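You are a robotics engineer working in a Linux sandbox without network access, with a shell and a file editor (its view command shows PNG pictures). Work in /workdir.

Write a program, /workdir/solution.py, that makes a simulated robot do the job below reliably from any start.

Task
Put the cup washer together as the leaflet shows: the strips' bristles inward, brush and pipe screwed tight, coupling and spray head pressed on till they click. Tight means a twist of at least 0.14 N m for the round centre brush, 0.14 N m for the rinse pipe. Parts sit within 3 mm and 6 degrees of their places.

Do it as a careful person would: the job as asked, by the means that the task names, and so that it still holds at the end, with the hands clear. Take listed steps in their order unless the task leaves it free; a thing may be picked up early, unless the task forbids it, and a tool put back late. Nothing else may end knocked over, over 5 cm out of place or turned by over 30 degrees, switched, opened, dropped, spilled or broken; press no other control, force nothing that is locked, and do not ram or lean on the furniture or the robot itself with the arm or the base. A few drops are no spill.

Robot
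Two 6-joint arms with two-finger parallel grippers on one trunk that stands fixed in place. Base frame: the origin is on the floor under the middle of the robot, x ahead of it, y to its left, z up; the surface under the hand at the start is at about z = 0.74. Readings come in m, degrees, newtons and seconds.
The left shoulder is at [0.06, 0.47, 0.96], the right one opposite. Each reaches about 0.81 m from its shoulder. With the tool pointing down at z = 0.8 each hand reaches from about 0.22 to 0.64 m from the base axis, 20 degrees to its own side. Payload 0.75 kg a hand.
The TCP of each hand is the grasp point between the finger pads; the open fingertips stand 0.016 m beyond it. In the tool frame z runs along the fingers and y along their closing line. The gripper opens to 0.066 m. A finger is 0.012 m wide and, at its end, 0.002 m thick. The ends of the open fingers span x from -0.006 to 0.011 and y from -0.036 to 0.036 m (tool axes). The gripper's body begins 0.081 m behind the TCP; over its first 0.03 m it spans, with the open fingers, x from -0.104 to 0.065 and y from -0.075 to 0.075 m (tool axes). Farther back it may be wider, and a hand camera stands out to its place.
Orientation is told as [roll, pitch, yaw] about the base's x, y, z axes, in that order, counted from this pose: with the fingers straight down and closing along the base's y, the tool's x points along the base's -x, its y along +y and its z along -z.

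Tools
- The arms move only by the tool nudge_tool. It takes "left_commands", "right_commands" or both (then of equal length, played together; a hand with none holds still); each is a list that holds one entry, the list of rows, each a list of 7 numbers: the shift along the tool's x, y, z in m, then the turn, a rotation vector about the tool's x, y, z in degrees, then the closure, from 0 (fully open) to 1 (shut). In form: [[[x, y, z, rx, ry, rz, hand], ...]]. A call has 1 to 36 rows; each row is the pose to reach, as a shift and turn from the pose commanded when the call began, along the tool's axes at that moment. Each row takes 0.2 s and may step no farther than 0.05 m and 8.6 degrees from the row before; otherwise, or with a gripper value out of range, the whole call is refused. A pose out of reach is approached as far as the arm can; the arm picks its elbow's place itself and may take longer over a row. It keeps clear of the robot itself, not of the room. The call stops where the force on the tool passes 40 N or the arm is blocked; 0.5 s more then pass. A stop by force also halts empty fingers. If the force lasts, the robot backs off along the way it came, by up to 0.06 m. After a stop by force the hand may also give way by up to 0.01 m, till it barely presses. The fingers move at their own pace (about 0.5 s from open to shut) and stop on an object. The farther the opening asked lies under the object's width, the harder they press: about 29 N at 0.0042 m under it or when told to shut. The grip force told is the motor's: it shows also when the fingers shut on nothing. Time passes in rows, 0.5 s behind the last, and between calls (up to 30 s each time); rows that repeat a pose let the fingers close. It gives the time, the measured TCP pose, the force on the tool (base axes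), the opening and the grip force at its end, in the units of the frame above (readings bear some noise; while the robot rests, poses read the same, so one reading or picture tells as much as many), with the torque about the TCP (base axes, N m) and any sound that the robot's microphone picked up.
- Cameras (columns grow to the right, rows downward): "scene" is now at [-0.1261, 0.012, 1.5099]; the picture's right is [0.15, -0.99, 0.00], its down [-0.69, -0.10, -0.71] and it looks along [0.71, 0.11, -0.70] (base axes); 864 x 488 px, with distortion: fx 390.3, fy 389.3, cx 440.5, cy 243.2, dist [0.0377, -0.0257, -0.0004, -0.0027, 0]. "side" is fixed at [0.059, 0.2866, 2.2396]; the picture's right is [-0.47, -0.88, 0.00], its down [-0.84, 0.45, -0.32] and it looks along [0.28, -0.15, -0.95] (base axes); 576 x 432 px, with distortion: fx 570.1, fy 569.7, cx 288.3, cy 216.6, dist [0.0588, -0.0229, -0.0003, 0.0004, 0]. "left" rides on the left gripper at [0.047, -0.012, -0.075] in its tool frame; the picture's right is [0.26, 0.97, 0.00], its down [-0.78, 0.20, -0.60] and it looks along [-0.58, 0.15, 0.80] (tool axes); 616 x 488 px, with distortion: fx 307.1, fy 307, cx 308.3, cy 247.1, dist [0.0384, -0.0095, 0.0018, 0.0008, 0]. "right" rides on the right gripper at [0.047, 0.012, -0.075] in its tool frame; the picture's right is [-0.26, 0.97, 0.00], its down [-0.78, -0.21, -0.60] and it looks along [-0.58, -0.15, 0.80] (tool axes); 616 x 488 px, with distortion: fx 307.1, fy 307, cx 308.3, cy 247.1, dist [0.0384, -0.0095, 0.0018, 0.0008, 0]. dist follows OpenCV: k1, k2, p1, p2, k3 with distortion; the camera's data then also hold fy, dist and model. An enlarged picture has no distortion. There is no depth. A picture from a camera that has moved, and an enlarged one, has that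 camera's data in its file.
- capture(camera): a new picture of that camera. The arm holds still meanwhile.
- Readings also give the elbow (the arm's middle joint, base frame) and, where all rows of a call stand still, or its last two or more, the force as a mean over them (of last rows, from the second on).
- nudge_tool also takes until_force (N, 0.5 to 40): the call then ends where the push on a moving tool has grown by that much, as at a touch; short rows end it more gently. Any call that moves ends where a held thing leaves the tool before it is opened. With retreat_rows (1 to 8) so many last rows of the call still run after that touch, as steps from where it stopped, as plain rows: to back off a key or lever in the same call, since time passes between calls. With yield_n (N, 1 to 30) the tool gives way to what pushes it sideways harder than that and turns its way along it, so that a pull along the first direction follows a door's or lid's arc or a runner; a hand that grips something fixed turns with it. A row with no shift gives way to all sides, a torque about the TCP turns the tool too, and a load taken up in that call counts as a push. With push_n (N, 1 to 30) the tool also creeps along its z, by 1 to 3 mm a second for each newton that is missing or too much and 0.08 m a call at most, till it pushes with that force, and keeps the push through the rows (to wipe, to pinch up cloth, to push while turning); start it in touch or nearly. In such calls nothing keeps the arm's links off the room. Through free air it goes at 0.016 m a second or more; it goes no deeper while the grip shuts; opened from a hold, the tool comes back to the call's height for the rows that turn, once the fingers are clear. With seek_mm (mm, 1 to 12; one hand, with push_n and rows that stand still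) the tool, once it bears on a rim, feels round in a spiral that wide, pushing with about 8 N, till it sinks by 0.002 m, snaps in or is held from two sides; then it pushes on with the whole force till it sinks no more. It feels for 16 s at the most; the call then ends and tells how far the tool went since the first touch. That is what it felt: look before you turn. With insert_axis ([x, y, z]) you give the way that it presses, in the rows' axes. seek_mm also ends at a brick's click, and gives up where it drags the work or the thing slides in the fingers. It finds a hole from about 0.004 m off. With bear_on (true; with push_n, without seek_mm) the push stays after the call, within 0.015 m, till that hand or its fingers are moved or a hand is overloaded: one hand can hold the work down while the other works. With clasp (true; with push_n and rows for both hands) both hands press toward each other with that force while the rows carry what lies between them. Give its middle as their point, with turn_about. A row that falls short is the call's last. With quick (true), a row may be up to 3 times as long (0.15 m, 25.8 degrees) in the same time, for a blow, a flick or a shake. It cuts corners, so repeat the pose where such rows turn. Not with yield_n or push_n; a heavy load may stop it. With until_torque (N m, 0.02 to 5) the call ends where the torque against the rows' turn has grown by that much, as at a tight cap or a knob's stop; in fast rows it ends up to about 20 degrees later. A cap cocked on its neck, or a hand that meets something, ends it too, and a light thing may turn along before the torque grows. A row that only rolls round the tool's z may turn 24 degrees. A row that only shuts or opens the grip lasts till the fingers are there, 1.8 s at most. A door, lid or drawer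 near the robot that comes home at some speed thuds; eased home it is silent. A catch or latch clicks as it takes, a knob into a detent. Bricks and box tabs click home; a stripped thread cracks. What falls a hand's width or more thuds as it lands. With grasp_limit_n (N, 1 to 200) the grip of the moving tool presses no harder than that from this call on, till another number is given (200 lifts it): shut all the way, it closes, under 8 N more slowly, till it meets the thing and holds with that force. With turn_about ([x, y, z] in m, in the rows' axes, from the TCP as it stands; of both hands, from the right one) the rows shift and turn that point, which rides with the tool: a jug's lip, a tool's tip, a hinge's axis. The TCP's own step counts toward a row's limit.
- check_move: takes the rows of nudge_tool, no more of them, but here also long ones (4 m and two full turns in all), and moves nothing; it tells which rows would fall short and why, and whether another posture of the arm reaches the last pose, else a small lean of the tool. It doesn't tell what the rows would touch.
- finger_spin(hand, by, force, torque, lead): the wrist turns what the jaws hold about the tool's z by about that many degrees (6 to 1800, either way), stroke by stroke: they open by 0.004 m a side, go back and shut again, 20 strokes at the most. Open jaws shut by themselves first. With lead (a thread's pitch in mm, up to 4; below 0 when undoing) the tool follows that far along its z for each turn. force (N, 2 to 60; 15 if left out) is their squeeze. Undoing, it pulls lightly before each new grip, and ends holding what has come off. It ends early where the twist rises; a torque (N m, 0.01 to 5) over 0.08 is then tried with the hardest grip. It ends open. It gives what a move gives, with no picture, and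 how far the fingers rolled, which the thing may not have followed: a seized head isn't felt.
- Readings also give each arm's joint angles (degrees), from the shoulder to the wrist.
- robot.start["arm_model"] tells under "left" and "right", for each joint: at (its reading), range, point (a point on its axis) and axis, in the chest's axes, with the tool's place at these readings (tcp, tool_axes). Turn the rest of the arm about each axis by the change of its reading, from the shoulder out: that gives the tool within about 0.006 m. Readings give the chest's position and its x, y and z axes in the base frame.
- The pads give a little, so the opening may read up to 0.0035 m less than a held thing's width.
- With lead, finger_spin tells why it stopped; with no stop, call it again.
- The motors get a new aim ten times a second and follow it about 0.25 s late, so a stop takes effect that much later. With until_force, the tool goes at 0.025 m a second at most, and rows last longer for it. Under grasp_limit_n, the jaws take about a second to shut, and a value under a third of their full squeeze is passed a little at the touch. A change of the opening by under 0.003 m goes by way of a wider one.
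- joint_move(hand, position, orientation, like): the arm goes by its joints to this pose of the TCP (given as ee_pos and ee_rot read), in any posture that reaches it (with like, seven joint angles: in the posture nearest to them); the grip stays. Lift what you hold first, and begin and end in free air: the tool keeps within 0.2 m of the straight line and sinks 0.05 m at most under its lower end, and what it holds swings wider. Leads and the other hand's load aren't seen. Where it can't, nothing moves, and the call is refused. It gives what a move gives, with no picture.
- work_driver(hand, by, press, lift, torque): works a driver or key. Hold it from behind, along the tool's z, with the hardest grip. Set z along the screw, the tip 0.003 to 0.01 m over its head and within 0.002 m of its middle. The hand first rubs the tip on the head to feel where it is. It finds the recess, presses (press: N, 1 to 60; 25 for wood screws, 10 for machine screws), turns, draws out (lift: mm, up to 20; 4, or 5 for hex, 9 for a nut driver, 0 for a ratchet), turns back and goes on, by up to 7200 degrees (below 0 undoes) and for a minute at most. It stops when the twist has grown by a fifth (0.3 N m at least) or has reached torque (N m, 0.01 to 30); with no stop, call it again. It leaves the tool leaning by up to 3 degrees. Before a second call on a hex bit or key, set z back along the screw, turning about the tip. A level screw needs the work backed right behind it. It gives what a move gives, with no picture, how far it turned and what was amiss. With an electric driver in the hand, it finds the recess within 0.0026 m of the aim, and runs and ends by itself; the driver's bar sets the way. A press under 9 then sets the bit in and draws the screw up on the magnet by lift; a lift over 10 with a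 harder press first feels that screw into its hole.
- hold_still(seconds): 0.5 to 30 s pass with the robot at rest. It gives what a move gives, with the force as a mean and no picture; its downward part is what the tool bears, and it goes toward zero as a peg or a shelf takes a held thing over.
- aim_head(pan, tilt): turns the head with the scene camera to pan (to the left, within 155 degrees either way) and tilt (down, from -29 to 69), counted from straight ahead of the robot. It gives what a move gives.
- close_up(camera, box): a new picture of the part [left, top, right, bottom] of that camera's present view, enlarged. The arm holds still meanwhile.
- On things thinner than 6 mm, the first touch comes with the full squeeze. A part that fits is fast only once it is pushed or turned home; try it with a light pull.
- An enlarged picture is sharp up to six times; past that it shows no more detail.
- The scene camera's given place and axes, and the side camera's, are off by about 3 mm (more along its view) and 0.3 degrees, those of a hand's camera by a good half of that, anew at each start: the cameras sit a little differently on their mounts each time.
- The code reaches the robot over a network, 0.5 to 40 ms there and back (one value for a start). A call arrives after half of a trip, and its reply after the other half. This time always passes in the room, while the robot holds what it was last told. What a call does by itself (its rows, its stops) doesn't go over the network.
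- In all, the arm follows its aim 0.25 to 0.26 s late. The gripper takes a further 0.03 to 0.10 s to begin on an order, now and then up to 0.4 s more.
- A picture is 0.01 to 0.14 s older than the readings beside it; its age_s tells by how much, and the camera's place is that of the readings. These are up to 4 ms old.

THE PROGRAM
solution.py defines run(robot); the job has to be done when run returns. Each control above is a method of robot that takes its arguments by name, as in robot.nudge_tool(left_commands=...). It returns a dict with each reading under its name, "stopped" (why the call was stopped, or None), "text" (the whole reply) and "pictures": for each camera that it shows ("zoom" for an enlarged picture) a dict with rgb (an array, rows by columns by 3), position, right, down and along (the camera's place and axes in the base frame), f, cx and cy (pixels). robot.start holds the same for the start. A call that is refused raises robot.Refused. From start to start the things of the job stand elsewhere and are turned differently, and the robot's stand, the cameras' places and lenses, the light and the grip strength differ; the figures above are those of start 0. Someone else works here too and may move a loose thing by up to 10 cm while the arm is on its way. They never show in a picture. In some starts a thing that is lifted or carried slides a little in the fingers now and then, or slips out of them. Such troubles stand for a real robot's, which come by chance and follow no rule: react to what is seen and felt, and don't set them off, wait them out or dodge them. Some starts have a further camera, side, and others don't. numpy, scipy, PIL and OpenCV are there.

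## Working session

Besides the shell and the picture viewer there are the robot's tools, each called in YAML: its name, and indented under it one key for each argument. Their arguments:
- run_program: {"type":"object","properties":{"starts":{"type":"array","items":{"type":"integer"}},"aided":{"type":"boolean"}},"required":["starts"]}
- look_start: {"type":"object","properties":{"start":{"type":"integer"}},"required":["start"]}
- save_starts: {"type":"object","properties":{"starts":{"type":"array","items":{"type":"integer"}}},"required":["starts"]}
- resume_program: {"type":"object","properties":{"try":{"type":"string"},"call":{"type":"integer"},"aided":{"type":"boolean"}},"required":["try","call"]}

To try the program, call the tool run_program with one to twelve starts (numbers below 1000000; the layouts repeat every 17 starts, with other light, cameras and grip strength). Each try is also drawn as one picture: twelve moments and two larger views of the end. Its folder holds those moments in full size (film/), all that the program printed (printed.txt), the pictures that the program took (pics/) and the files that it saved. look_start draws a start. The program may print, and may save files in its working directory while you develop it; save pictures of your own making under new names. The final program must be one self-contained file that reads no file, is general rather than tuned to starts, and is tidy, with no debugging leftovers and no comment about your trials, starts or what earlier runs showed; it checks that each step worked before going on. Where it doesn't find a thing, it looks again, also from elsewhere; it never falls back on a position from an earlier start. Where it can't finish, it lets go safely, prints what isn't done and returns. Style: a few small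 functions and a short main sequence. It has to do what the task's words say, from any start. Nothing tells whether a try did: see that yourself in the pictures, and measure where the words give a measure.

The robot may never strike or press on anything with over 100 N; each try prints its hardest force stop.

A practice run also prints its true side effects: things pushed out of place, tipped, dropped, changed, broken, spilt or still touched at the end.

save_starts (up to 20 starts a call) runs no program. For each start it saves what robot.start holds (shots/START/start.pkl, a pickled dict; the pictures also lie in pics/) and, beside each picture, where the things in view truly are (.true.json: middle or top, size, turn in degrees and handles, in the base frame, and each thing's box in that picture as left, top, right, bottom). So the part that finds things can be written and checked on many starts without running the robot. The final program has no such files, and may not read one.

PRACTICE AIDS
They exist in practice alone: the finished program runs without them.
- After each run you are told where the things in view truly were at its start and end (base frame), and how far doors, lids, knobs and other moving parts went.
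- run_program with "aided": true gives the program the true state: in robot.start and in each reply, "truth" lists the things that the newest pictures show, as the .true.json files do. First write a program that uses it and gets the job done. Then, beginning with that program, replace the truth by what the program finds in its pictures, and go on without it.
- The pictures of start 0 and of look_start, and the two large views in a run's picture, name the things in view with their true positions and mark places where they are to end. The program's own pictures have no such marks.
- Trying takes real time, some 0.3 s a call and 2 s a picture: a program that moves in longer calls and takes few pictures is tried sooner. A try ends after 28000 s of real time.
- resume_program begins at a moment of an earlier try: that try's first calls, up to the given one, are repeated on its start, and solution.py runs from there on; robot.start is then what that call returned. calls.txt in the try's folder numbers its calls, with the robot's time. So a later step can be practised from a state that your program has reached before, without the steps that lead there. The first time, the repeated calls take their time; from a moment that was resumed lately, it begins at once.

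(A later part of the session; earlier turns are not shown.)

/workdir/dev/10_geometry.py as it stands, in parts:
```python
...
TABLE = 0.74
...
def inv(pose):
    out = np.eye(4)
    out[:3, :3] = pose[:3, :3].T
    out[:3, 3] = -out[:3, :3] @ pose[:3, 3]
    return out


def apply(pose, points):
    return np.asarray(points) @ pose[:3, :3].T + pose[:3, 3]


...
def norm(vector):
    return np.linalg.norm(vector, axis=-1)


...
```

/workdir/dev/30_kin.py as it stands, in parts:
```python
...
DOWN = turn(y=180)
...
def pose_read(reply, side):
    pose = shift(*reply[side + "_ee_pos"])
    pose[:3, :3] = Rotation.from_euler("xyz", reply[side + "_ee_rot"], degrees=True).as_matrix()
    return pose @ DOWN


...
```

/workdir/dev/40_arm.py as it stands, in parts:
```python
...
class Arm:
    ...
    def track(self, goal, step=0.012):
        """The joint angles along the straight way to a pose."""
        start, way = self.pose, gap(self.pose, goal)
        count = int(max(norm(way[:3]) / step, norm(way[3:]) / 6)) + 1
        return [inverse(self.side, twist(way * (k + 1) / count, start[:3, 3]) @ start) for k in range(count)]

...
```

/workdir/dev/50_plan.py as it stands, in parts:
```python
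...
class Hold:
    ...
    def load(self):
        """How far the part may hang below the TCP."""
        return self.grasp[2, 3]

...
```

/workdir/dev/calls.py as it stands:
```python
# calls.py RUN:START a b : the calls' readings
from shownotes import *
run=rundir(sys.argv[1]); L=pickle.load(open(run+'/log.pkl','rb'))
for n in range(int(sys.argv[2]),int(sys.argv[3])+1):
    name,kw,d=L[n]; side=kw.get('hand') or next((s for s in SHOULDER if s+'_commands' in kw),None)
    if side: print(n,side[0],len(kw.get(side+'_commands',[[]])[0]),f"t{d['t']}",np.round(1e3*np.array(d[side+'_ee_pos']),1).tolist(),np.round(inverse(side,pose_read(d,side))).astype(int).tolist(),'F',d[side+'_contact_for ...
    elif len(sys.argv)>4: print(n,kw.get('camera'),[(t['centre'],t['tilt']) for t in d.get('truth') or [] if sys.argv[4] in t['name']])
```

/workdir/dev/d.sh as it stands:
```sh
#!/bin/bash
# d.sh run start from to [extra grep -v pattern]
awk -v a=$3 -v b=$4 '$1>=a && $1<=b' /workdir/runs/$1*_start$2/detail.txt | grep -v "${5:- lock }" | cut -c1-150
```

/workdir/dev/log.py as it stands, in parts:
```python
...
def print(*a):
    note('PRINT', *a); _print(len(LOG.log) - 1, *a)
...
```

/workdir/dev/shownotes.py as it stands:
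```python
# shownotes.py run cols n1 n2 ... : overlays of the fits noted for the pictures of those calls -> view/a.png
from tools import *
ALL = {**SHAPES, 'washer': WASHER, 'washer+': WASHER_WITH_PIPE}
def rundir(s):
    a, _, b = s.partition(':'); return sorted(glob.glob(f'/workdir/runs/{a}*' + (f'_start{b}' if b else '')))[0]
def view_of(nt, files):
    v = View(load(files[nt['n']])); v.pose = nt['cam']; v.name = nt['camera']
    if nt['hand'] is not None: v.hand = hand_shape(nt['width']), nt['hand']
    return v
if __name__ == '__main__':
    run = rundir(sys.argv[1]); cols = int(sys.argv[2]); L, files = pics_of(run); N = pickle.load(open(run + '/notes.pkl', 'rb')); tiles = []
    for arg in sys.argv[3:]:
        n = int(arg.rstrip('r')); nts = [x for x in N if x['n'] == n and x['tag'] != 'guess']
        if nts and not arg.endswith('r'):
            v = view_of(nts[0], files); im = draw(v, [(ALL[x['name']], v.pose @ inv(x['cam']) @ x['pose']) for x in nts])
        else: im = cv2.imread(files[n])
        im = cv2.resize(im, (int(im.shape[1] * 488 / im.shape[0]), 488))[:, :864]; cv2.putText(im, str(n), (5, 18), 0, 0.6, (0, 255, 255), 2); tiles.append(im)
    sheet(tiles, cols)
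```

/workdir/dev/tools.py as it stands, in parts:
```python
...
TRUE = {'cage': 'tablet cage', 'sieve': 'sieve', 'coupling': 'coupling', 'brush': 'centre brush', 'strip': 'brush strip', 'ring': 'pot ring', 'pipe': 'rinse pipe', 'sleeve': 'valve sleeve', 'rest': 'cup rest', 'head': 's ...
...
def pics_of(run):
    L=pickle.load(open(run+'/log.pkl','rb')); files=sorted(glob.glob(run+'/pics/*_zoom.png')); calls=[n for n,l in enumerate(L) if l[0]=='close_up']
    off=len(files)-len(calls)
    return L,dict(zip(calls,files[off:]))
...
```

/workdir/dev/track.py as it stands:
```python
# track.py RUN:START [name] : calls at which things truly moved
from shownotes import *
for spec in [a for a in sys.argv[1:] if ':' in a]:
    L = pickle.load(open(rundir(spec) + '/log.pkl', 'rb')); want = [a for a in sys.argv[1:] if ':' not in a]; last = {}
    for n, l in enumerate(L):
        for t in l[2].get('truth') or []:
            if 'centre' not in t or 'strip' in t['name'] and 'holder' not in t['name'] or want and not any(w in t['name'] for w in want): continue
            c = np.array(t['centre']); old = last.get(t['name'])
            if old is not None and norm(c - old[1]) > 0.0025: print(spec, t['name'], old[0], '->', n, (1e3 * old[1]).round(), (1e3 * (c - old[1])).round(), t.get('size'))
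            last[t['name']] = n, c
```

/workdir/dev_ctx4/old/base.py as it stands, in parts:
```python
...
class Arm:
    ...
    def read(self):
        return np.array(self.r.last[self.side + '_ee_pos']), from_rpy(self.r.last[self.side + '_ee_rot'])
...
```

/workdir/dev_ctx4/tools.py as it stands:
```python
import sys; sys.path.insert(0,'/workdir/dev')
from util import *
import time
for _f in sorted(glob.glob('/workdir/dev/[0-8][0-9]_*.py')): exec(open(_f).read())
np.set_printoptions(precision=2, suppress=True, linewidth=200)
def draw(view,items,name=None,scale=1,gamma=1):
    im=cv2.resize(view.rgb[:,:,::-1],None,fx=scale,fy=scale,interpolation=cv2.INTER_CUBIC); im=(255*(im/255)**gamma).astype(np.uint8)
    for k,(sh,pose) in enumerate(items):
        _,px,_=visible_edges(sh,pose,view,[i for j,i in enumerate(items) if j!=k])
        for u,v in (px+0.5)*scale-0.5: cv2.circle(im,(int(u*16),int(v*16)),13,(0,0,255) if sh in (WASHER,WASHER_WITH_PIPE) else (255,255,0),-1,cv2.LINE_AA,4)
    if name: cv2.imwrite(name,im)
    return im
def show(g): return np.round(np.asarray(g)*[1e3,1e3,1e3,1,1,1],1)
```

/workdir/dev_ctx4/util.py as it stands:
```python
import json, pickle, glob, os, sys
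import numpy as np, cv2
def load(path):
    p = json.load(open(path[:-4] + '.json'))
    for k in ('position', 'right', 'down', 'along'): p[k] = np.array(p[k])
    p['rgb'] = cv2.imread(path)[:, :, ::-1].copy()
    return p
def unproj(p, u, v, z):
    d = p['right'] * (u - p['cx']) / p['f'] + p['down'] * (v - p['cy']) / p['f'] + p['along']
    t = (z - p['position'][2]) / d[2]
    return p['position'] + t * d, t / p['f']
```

```bash
cd /workdir
sed -i "s|files=sorted(glob.glob(run+'/pics/\*_zoom.png'))|files=sorted(glob.glob(run+'/pics/*_zoom.png'), key=lambda f: int(f.split('/')[-1].split('_')[0]))|" dev/tools.py
cat > dev/slips.py <<'EOF'
# slips.py RUNGLOB : in-hand slides and slip-outs, from the truth
from shownotes import *
for run in sorted(sum([glob.glob(f'/workdir/runs/{g}*') for g in sys.argv[1:]], [])):
    L = pickle.load(open(run + '/log.pkl', 'rb')); lines = open(run + '/detail.txt').read().split('\n'); out = []; picks = 0
    for ln in lines:
        w = ln.split()
        if len(w) < 5 or w[2] != 'took' or w[4] not in TRUE: continue
        n, side, name = int(w[0]), w[3], w[4]; picks += 1
        def rel(k):
            P = pose_read(L[k][2], side); ts = [t for t in L[k][2].get('truth') or [] if TRUE[name] in t['name'] and 'holder' not in t['name']]
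            if not ts: return None
            t = min(ts, key=lambda t: norm(np.array(t['centre']) - P[:3, 3])); return apply(inv(P), np.array(t['centre'])), t, P
        r0 = rel(n); w0 = L[n][2][side + '_gripper_width']; prev = r0
        for k in range(n + 1, min(n + 8, len(L))):
            if L[k][0] != 'nudge_tool' or side + '_commands' not in L[k][1]: continue
            if L[k][1][side + '_commands'][0][-1][-1] < 1: break
            r = rel(k); wk = L[k][2][side + '_gripper_width']
            if wk < w0 - 0.003 or r and prev and norm(r[0] - prev[0]) > 0.005:
                out.append(f"{name}@{k}(+{k - n},{L[k][2]['t'] - L[n][2]['t']:.0f}s) w{w0 * 1e3:.0f}>{wk * 1e3:.0f} z{L[k][2][side + '_ee_pos'][2] - TABLE:.2f} d{r and prev and round(1e3 * norm(r[0] - prev[0]))} {r and (np.array(r[1]['centre']) * 1e3).round()} ft{r and (1e3 * (np.array(r[1]['foot_top_z']) - TABLE)).round()}")
                if wk < 0.002: break
            prev = r or prev
    print(run[-12:], picks, 'picks; grip', round(max(l[2].get('left_grasp_force', 0) for l in L)), *['\n    ' + o for o in out])
EOF
export OMP_NUM_THREADS=1; python3 dev/slips.py 018 019 021
```

```text
/018_start38 14 picks; grip 34 
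    strip@286(+3,11s) w6>6 z0.32 d5 [378.  60. 986.] ft[175. 316.] 
    strip@338(+3,8s) w6>6 z0.31 d6 [452. 110. 984.] ft[174. 314.] 
    ring@585(+1,2s) w18>17 z0.04 d6 [353. 298. 780.] ft[11. 69.]
/019_start52 16 picks; grip 34 
    cage@26(+3,10s) w22>22 z0.12 d13 [388. -91. 832.] ft[ 73. 111.] 
    sieve@61(+3,10s) w10>10 z0.10 d10 [ 402. -177.  825.] ft[ 71. 100.] 
    coupling@98(+3,9s) w27>27 z0.11 d6 [ 505. -170.  853.] ft[ 85. 141.] 
    brush@155(+3,8s) w24>24 z0.32 d7 [374.  41. 995.] ft[179. 331.] 
    strip@300(+3,10s) w6>6 z0.31 d6 [358.  95. 980.] ft[170. 311.] 
    pipe@478(+3,13s) w13>13 z0.19 d9 [345. -82. 887.] ft[ 85. 210.] 
    pipe@511(+1,10s) w13>13 z0.15 d8 [343. -81. 853.] ft[ 51. 176.] 
    sleeve@573(+3,12s) w22>22 z0.22 d17 [346. -81. 951.] ft[198. 224.] 
    rest@613(+3,9s) w24>24 z0.22 d10 [344. -81. 943.] ft[194. 212.]
/019_start53 9 picks; grip 34 
    sieve@393(+3,12s) w10>10 z0.09 d6 [561. 168. 823.] ft[69. 97.]
/019_start58 3 picks; grip 34 
    sieve@69(+3,12s) w10>10 z0.09 d17 [393.  74. 824.] ft[70. 98.]
/019_start60 18 picks; grip 34 
    coupling@48(+3,10s) w27>27 z0.05 d7 [256. -52. 799.] ft[31. 87.] 
    cage@83(+3,10s) w22>22 z0.10 d6 [341.  28. 827.] ft[ 68. 106.] 
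    sieve@119(+3,11s) w10>10 z0.10 d17 [342. -66. 826.] ft[ 72. 100.] 
    coupling@155(+2,4s) w27>11 z0.24 d46 [258. -56. 943.] ft[174. 231.] 
    coupling@156(+3,8s) w27>12 z0.11 d7 [450. -71. 809.] ft[40. 98.] 
    coupling@159(+6,16s) w27>12 z0.11 d1 [450. -70. 809.] ft[40. 98.] 
    brush@214(+3,10s) w25>25 z0.32 d12 [399. 118. 987.] ft[171. 323.] 
    strip@382(+3,11s) w6>6 z0.32 d9 [366. 149. 986.] ft[176. 317.] 
    strip@424(+3,10s) w23>23 z0.31 d5 [363.  83. 984.] ft[174. 315.] 
    ring@467(+3,7s) w17>16 z0.23 d5 [399. 116. 967.] ft[199. 255.] 
    pipe@507(+3,9s) w13>13 z0.18 d7 [393. -25. 878.] ft[ 75. 200.] 
    pipe@545(+1,8s) w13>13 z0.15 d10 [395. -23. 855.] ft[ 53. 178.] 
    sleeve@610(+3,10s) w22>22 z0.23 d14 [383. -14. 953.] ft[199. 226.] 
    rest@655(+3,9s) w24>24 z0.22 d12 [377. -16. 944.] ft[194. 213.] 
    head@693(+3,9s) w22>22 z0.21 d12 [378. -17. 945.] ft[194. 217.]
/019_start66 8 picks; grip 34 
    coupling@26(+3,12s) w27>0 z0.15 d129 [285. 277. 768.] ft[ 0. 56.] 
    cage@130(+3,10s) w23>22 z0.12 d9 [449.  85. 831.] ft[ 72. 110.] 
    sieve@168(+3,8s) w10>10 z0.10 d5 [534. 112. 826.] ft[ 71. 100.] 
    coupling@207(+3,11s) w27>27 z0.10 d6 [507. 213. 849.] ft[ 81. 138.] 
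    strip@332(+3,9s) w23>23 z0.33 d14 [373. 172. 989.] ft[179. 320.]
021_start102 3 picks; grip 25 
    coupling@97(+1,2s) w24>24 z0.06 d22 [290. 202. 768.] ft[ 0. 56.] 
    coupling@98(+2,3s) w24>0 z0.10 d35 [290. 202. 768.] ft[ 0. 56.]
021_start104 20 picks; grip 34 
    cage@127(+4,12s) w22>22 z0.11 d8 [484.   8. 834.] ft[ 75. 113.] 
    ring@317(+3,12s) w19>18 z0.06 d5 [589. 503. 785.] ft[25. 66.] 
    strip@425(+4,13s) w6>6 z0.36 d12 [ 334.   78. 1030.] ft[220. 361.] 
    strip@471(+4,10s) w6>6 z0.31 d8 [349.  13. 980.] ft[169. 310.] 
    strip@513(+4,9s) w6>6 z0.31 d9 [398.  90. 982.] ft[172. 312.]
021_start107 18 picks; grip 33 
    coupling@155(+3,10s) w26>26 z0.05 d6 [ 327. -281.  798.] ft[30. 86.] 
    coupling@193(+4,10s) w26>26 z0.10 d6 [466. -96. 852.] ft[ 84. 140.] 
    brush@227(+4,9s) w25>25 z0.32 d5 [431.  98. 996.] ft[179. 332.] 
    brush@260(+1,12s) w25>25 z0.19 d5 [432.  96. 860.] ft[ 45. 196.] 
    strip@454(+4,12s) w6>6 z0.32 d5 [409. 131. 986.] ft[176. 317.] 
    pipe@569(+1,8s) w13>13 z0.15 d6 [416. -42. 853.] ft[ 50. 175.]
021_start108 14 picks; grip 34 
    coupling@106(+3,11s) w27>27 z0.05 d7 [303.  23. 798.] ft[30. 86.] 
    brush@281(+1,8s) w25>25 z0.19 d7 [399.  21. 860.] ft[ 45. 196.] 
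    strip@345(+4,8s) w6>6 z0.31 d5 [434.  97. 987.] ft[177. 317.] 
    strip@394(+4,11s) w6>6 z0.32 d11 [373. 113. 985.] ft[175. 315.] 
    strip@494(+4,11s) w6>6 z0.32 d8 [361.  45. 990.] ft[179. 320.] 
    ring@548(+4,9s) w18>18 z0.23 d6 [397.  74. 957.] ft[197. 237.]
021_start109 18 picks; grip 34 
    sieve@67(+4,12s) w10>10 z0.09 d17 [394.  73. 823.] ft[68. 97.] 
    brush@234(+1,8s) w25>25 z0.19 d10 [467.  82. 860.] ft[ 45. 196.] 
    ring@278(+3,12s) w18>18 z0.15 d5 [464. 344. 885.] ft[122. 168.] 
    ring@279(+4,14s) w18>18 z0.05 d5 [462. 344. 788.] ft[25. 71.] 
    strip@389(+4,12s) w23>23 z0.31 d15 [454. 107. 987.] ft[176. 317.] 
    strip@442(+4,9s) w6>6 z0.31 d8 [501. 180. 982.] ft[172. 312.] 
    strip@619(+2,5s) w6>6 z0.35 d5 [ 589.  238. 1021.] ft[211. 352.] 
    strip@621(+4,11s) w6>6 z0.33 d27 [443. 178. 981.] ft[170. 312.] 
    ring@661(+2,5s) w19>19 z0.25 d11 [467. 347. 978.] ft[216. 260.] 
    ring@663(+4,10s) w19>19 z0.23 d15 [479. 143. 957.] ft[196. 239.] 
    pipe@736(+1,8s) w13>13 z0.15 d9 [343. 101. 853.] ft[ 50. 175.]
021_start110 17 picks; grip 33 
    cage@53(+4,10s) w23>23 z0.11 d6 [420. 102. 831.] ft[ 72. 110.] 
    coupling@93(+3,12s) w27>27 z0.05 d11 [ 260. -150.  799.] ft[30. 87.] 
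    rest@116(+3,11s) w24>24 z0.05 d8 [ 395. -258.  778.] ft[29. 48.] 
    coupling@207(+4,12s) w27>27 z0.10 d11 [466. -44. 850.] ft[ 81. 138.] 
    brush@269(+4,8s) w25>25 z0.33 d5 [ 363.  109. 1004.] ft[188. 339.] 
    strip@483(+4,13s) w6>6 z0.32 d6 [330. 134. 983.] ft[173. 314.] 
    pipe@628(+4,10s) w13>13 z0.19 d7 [384. -29. 891.] ft[ 88. 213.] 
    pipe@661(+1,11s) w13>13 z0.15 d8 [385. -31. 853.] ft[ 50. 175.] 
    sleeve@722(+4,13s) w23>23 z0.22 d14 [375. -25. 954.] ft[200. 227.] 
    rest@765(+4,9s) w24>24 z0.22 d9 [371. -28. 946.] ft[197. 216.] 
    head@804(+4,8s) w23>23 z0.22 d8 [372. -24. 944.] ft[193. 215.]
021_start112 20 picks; grip 29 
    coupling@222(+3,5s) w27>23 z0.07 d9 [ 511. -105.  808.] ft[40. 96.] 
    coupling@223(+4,7s) w27>0 z0.08 d27 [ 511. -105.  808.] ft[40. 96.] 
    pipe@684(+1,11s) w13>13 z0.15 d9 [450. -87. 853.] ft[ 50. 175.] 
    rest@786(+4,12s) w24>24 z0.22 d13 [435. -78. 945.] ft[195. 215.] 
    head@829(+4,10s) w23>23 z0.21 d9 [437. -79. 941.] ft[190. 213.]
021_start113 27 picks; grip 34 
    sieve@94(+2,4s) w10>0 z0.25 d221 [290. 203. 754.] ft[ 0. 28.] 
    sieve@115(+4,12s) w10>10 z0.10 d6 [393. 146. 823.] ft[69. 97.] 
    coupling@152(+4,11s) w27>27 z0.11 d6 [380.  41. 853.] ft[ 85. 141.] 
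    head@221(+2,5s) w23>0 z0.24 d222 [ 445. -122.  751.] ft[ 0. 22.] 
    strip@561(+4,11s) w6>6 z0.32 d5 [414.  78. 982.] ft[171. 312.]
021_start114 20 picks; grip 33 
    cage@40(+4,10s) w22>22 z0.10 d7 [513.  82. 830.] ft[ 71. 109.] 
    sleeve@736(+4,12s) w23>23 z0.22 d11 [352. -22. 949.] ft[196. 223.]
021_start115 20 picks; grip 34 
    cage@40(+3,10s) w22>22 z0.07 d6 [ 265. -159.  789.] ft[30. 68.] 
    coupling@182(+4,11s) w27>27 z0.10 d15 [432. 149. 846.] ft[ 78. 134.] 
    strip@429(+4,13s) w6>6 z0.31 d5 [297.  41. 984.] ft[173. 314.] 
    sleeve@865(+4,10s) w23>23 z0.22 d9 [338.  36. 951.] ft[198. 224.] 
    head@958(+4,10s) w23>23 z0.22 d7 [342.  37. 944.] ft[193. 215.]
021_start117 18 picks; grip 21 
    cage@38(+3,11s) w23>0 z0.06 d32 [ 312. -150.  759.] ft[ 0. 38.] 
    strip@400(+4,10s) w23>23 z0.32 d11 [361.   7. 982.] ft[172. 312.] 
    strip@453(+4,12s) w23>23 z0.33 d11 [323.  59. 990.] ft[180. 321.] 
    strip@504(+4,10s) w23>23 z0.32 d9 [376. 102. 991.] ft[181. 321.] 
    ring@547(+4,10s) w18>0 z0.25 d218 [445. 217. 757.] ft[ 0. 34.]
021_start118 18 picks; grip 24 
    coupling@213(+1,2s) w27>27 z0.06 d6 [370. -63. 808.] ft[40. 96.]
```

```bash
cd /workdir
dev/d.sh 021 104 755 759 | cut -c1-120; dev/d.sh 021 109 433 475 | grep -v "slid\|spot" | cut -c1-110; python3 dev/calls.py 021:109 462 470 | cut -c1-120 | grep " l "; grep "hold strip\|PRINT" runs/021_start109/detail.txt | cut -c1-60
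```

```text
755 t1441 refine s sleeve 0.00 [0 -0 -0 0 0 0] 
755 t1441 inspected [0.3 0.3 0.2] lean [-0.1 -0.5] yaw 0 0.14
758 t1455 STEP rest
758 t1455 PRINT Trouble: no hand can bring the rest to its seat
438 t823 took left strip 0.0058 0.006
444 t836 held l strip 0.71 [-4 -0.7 1 0.4 2.1 0]
446 t836 refine s strip 0.62 [0.5 -0.6 -2.1 0 0.4 -0.1] 
446 t836 = [3.1 -4.2 140] lean [-0.8 2.6] yaw -0
450 t841 held l strip 0.76 [-1 -0.3 0.1 -0.4 0.3 -0]
451 t841 refine r strip 0.36 [2.9 -0.7 -5.7 -0.1 0.1 0.9] 
452 t841 refine s strip 0.58 [0.2 -0.1 -3.7 -0.1 0.8 0.5] 
452 t841 = [1 -1.8 119] lean [-0.9 1] yaw 0
454 t844 held l strip 0.81 [-0.8 0.4 0 0.4 0.4 0.1]
455 t844 refine r strip 0.27 [-1.8 0.6 3.2 0.1 0.2 0.1] 
456 t844 refine s strip 0.51 [0.7 -0.5 -3.5 -0.7 0.3 2.5] 
456 t844 = [-0.4 -0.8 118] lean [-0.6 0.7] yaw 3
459 t847 held l strip 0.73 [-1.5 0.6 1.1 0.6 0.8 0.1]
460 t847 refine r strip 0.36 [-1.4 0.7 4.2 0 -0.3 0.7] 
461 t847 refine s strip 0.61 [-0.4 -0.8 5.5 -0.4 -1 -1.6] 
461 t847 = [1.6 -2.5 130] lean [0.3 -0] yaw -2
465 t852 held l strip 0.74 [-1.2 0.9 -0.6 0.3 0.2 -0.3]
466 t852 refine r strip 0.31 [1.7 -0.3 -2.4 -0 0.2 0.8] 
467 t852 refine s strip 0.54 [-0.3 -0.5 -1 -0.4 0.4 -1.2] 
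467 t852 = [0.4 -1.4 119] lean [-0.3 0.6] yaw -2
470 t858 PRINT Trouble: the strip can't be lined up with its seat
462 l 4 t849.8 [502.6, 179.6, 1042.6] [-37, 29, 53, 10, 88, -5] F [2.2, -1.9, 0.5] w 0.0058 32.6 
463 l 4 t851.2 [501.6, 181.6, 1037.1] [-37, 29, 54, 10, 88, -5] F [-0.3, -1.1, 0.4] w 0.0058 32.9 
464 l 4 t852.5 [503.0, 182.1, 1037.0] [-37, 29, 54, 10, 88, -5] F [-0.5, -0.8, -0.6] w 0.0058 33.2 
468 l 4 t854.8 [503.5, 181.8, 1043.6] [-37, 28, 54, 10, 88, -7] F [2.0, -1.9, 1.2] w 0.0058 33.1 
469 l 4 t856.2 [503.3, 182.4, 1044.9] [-37, 28, 53, 10, 88, -7] F [0.9, -0.2, 0.6] w 0.0058 32.3 
470 l 4 t857.5 [502.1, 183.3, 1040.6] [-37, 28, 54, 10, 88, -7] F [-1.7, 1.9, -1.9] w 0.0058 33.7 
331 t661 hold strip left 20 0.024
376 t728 hold strip left 20 0.024
429 t809 hold strip left 5 0.006
470 t858 PRINT Trouble: the strip can't be lined up with its
510 t904 PRINT Trouble: the strip can't be lined up with its
554 t956 PRINT Trouble: the strip can't be lined up with its
606 t1027 hold strip left 35 0.006
907 t1561 PRINT The cup washer is put together.
```

```bash
cd /workdir && grep "hold strip\|PRINT" runs/021_start115/detail.txt | cut -c1-60;  dev/d.sh 021 115 420 640 | grep "entered\|slid\|=" | cut -d' ' -f1,3- | cut -c1-60 | head -42 | paste - - 
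```

```text
332 t666 hold strip left 15 0.006
377 t732 hold strip left 5 0.006
419 t796 hold strip left 5 0.006
583 t1015 PRINT Trouble: the strip does not go in
632 t1094 hold strip left 20 0.024
985 t1733 PRINT The cup washer is put together.
434 = [-1 4 141] lean [1.8 -2.1] yaw 2	439 = [-1.5 0.6 121] lean [0.4 0.1] yaw 1
446 entered [0.9 -0.1 -0.2 -0.6 -0.4 0.1]	452 entered [0.3 -0.4 -0 -0.8 -0.6 0.3]
462 entered [-1.7 1.3 -0.3 -0.8 -0.5 0.3]	466 = [-1.4 1.9 124] lean [0.6 -0.6] yaw 0
473 entered [-0.7 1.4 -0.1 -0.8 -0.4 0.1]	481 entered [-0.1 0.6 0.5 -0.8 -0.6 0.3]
488 entered [-0.9 2 0.4 -0.2 -0.3 0.3]	492 = [-1 0.9 122] lean [0.6 -0.9] yaw 0
499 entered [-0.4 3.3 -1.7 -0.5 -0.6 0.3]	507 entered [0.7 -0.9 -0.7 -0.9 -0.7 0.1]
514 entered [-1.4 2.2 -1.2 -0.4 -0.3 0.4]	518 = [-1.4 2.3 125] lean [-0.2 0.3] yaw -0
528 entered [-0.6 1.1 -0.8 -0.6 -0.4 0.3]	534 entered [-0.1 0.9 -0.8 -0.9 -0.7 0.4]
542 entered [-0.5 0.9 -0.9 -0.6 -0.4 0.3]	546 = [-1.6 1.1 123] lean [0.1 -0.6] yaw -0
556 entered [0.2 0.7 -2.8 0.1 -0.1 0]	565 entered [-0.2 1.8 -2.8 -0.6 -0.4 0.3]
575 entered [-1.2 1.8 -3.3 -1 -0.6 0.4]	578 = [-1 0.1 115] lean [-1.3 1] yaw 0
579 slid 115 8 0 -0.1	580 slid 115 3 3 -0
581 slid 115 3 6 -0	582 slid 115 3 9 0
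600 = [5.2 -13.6 145] lean [-1.4 6.1] yaw -2	604 = [1.5 0 124] lean [-0.2 -0] yaw -1
612 entered [-0.5 1 -6.4 0.4 0.1 0.1]	615 = [-0.5 0.8 112] lean [-0.3 -0.1] yaw -0
616 slid 112 8 0 7.3	617 slid 104 14.6 0 16.6
618 slid 87.6 25 0 22.6	619 slid 65 25 0 24.9
620 slid 40.2 25 0 24.3	621 slid 15.9 15.9 0 14.6
622 slid 1.3 1.3 0 -0.5	623 slid 1.8 1.8 3 1
```

```bash
cd /workdir && ls dev && wc -l dev/[0-9][0-9]_*.py
```

```text
10_geometry.py
20_fit.py
25_shapes.py
30_kin.py
40_arm.py
45_rig.py
50_plan.py
55_find.py
60_skills.py
70_fasten.py
75_tow.py
90_main.py
build.sh
calib.py
calls.py
colours.py
d.sh
layouts.py
log.py
mock.py
mont.py
moves.py
names.py
old
plot.py
plot_layouts.py
shownotes.py
slips.py
stiff.py
sub.py
t_detect.py
t_facing.py
t_find.py
t_parts.py
t_search.py
t_survey.py
tools.py
track.py
util.py
x_smoke.py
   72 dev/10_geometry.py
  272 dev/20_fit.py
   67 dev/25_shapes.py
   66 dev/30_kin.py
   97 dev/40_arm.py
   90 dev/45_rig.py
  286 dev/50_plan.py
  247 dev/55_find.py
  233 dev/60_skills.py
  102 dev/70_fasten.py
  216 dev/75_tow.py
  119 dev/90_main.py
 1867 total
```

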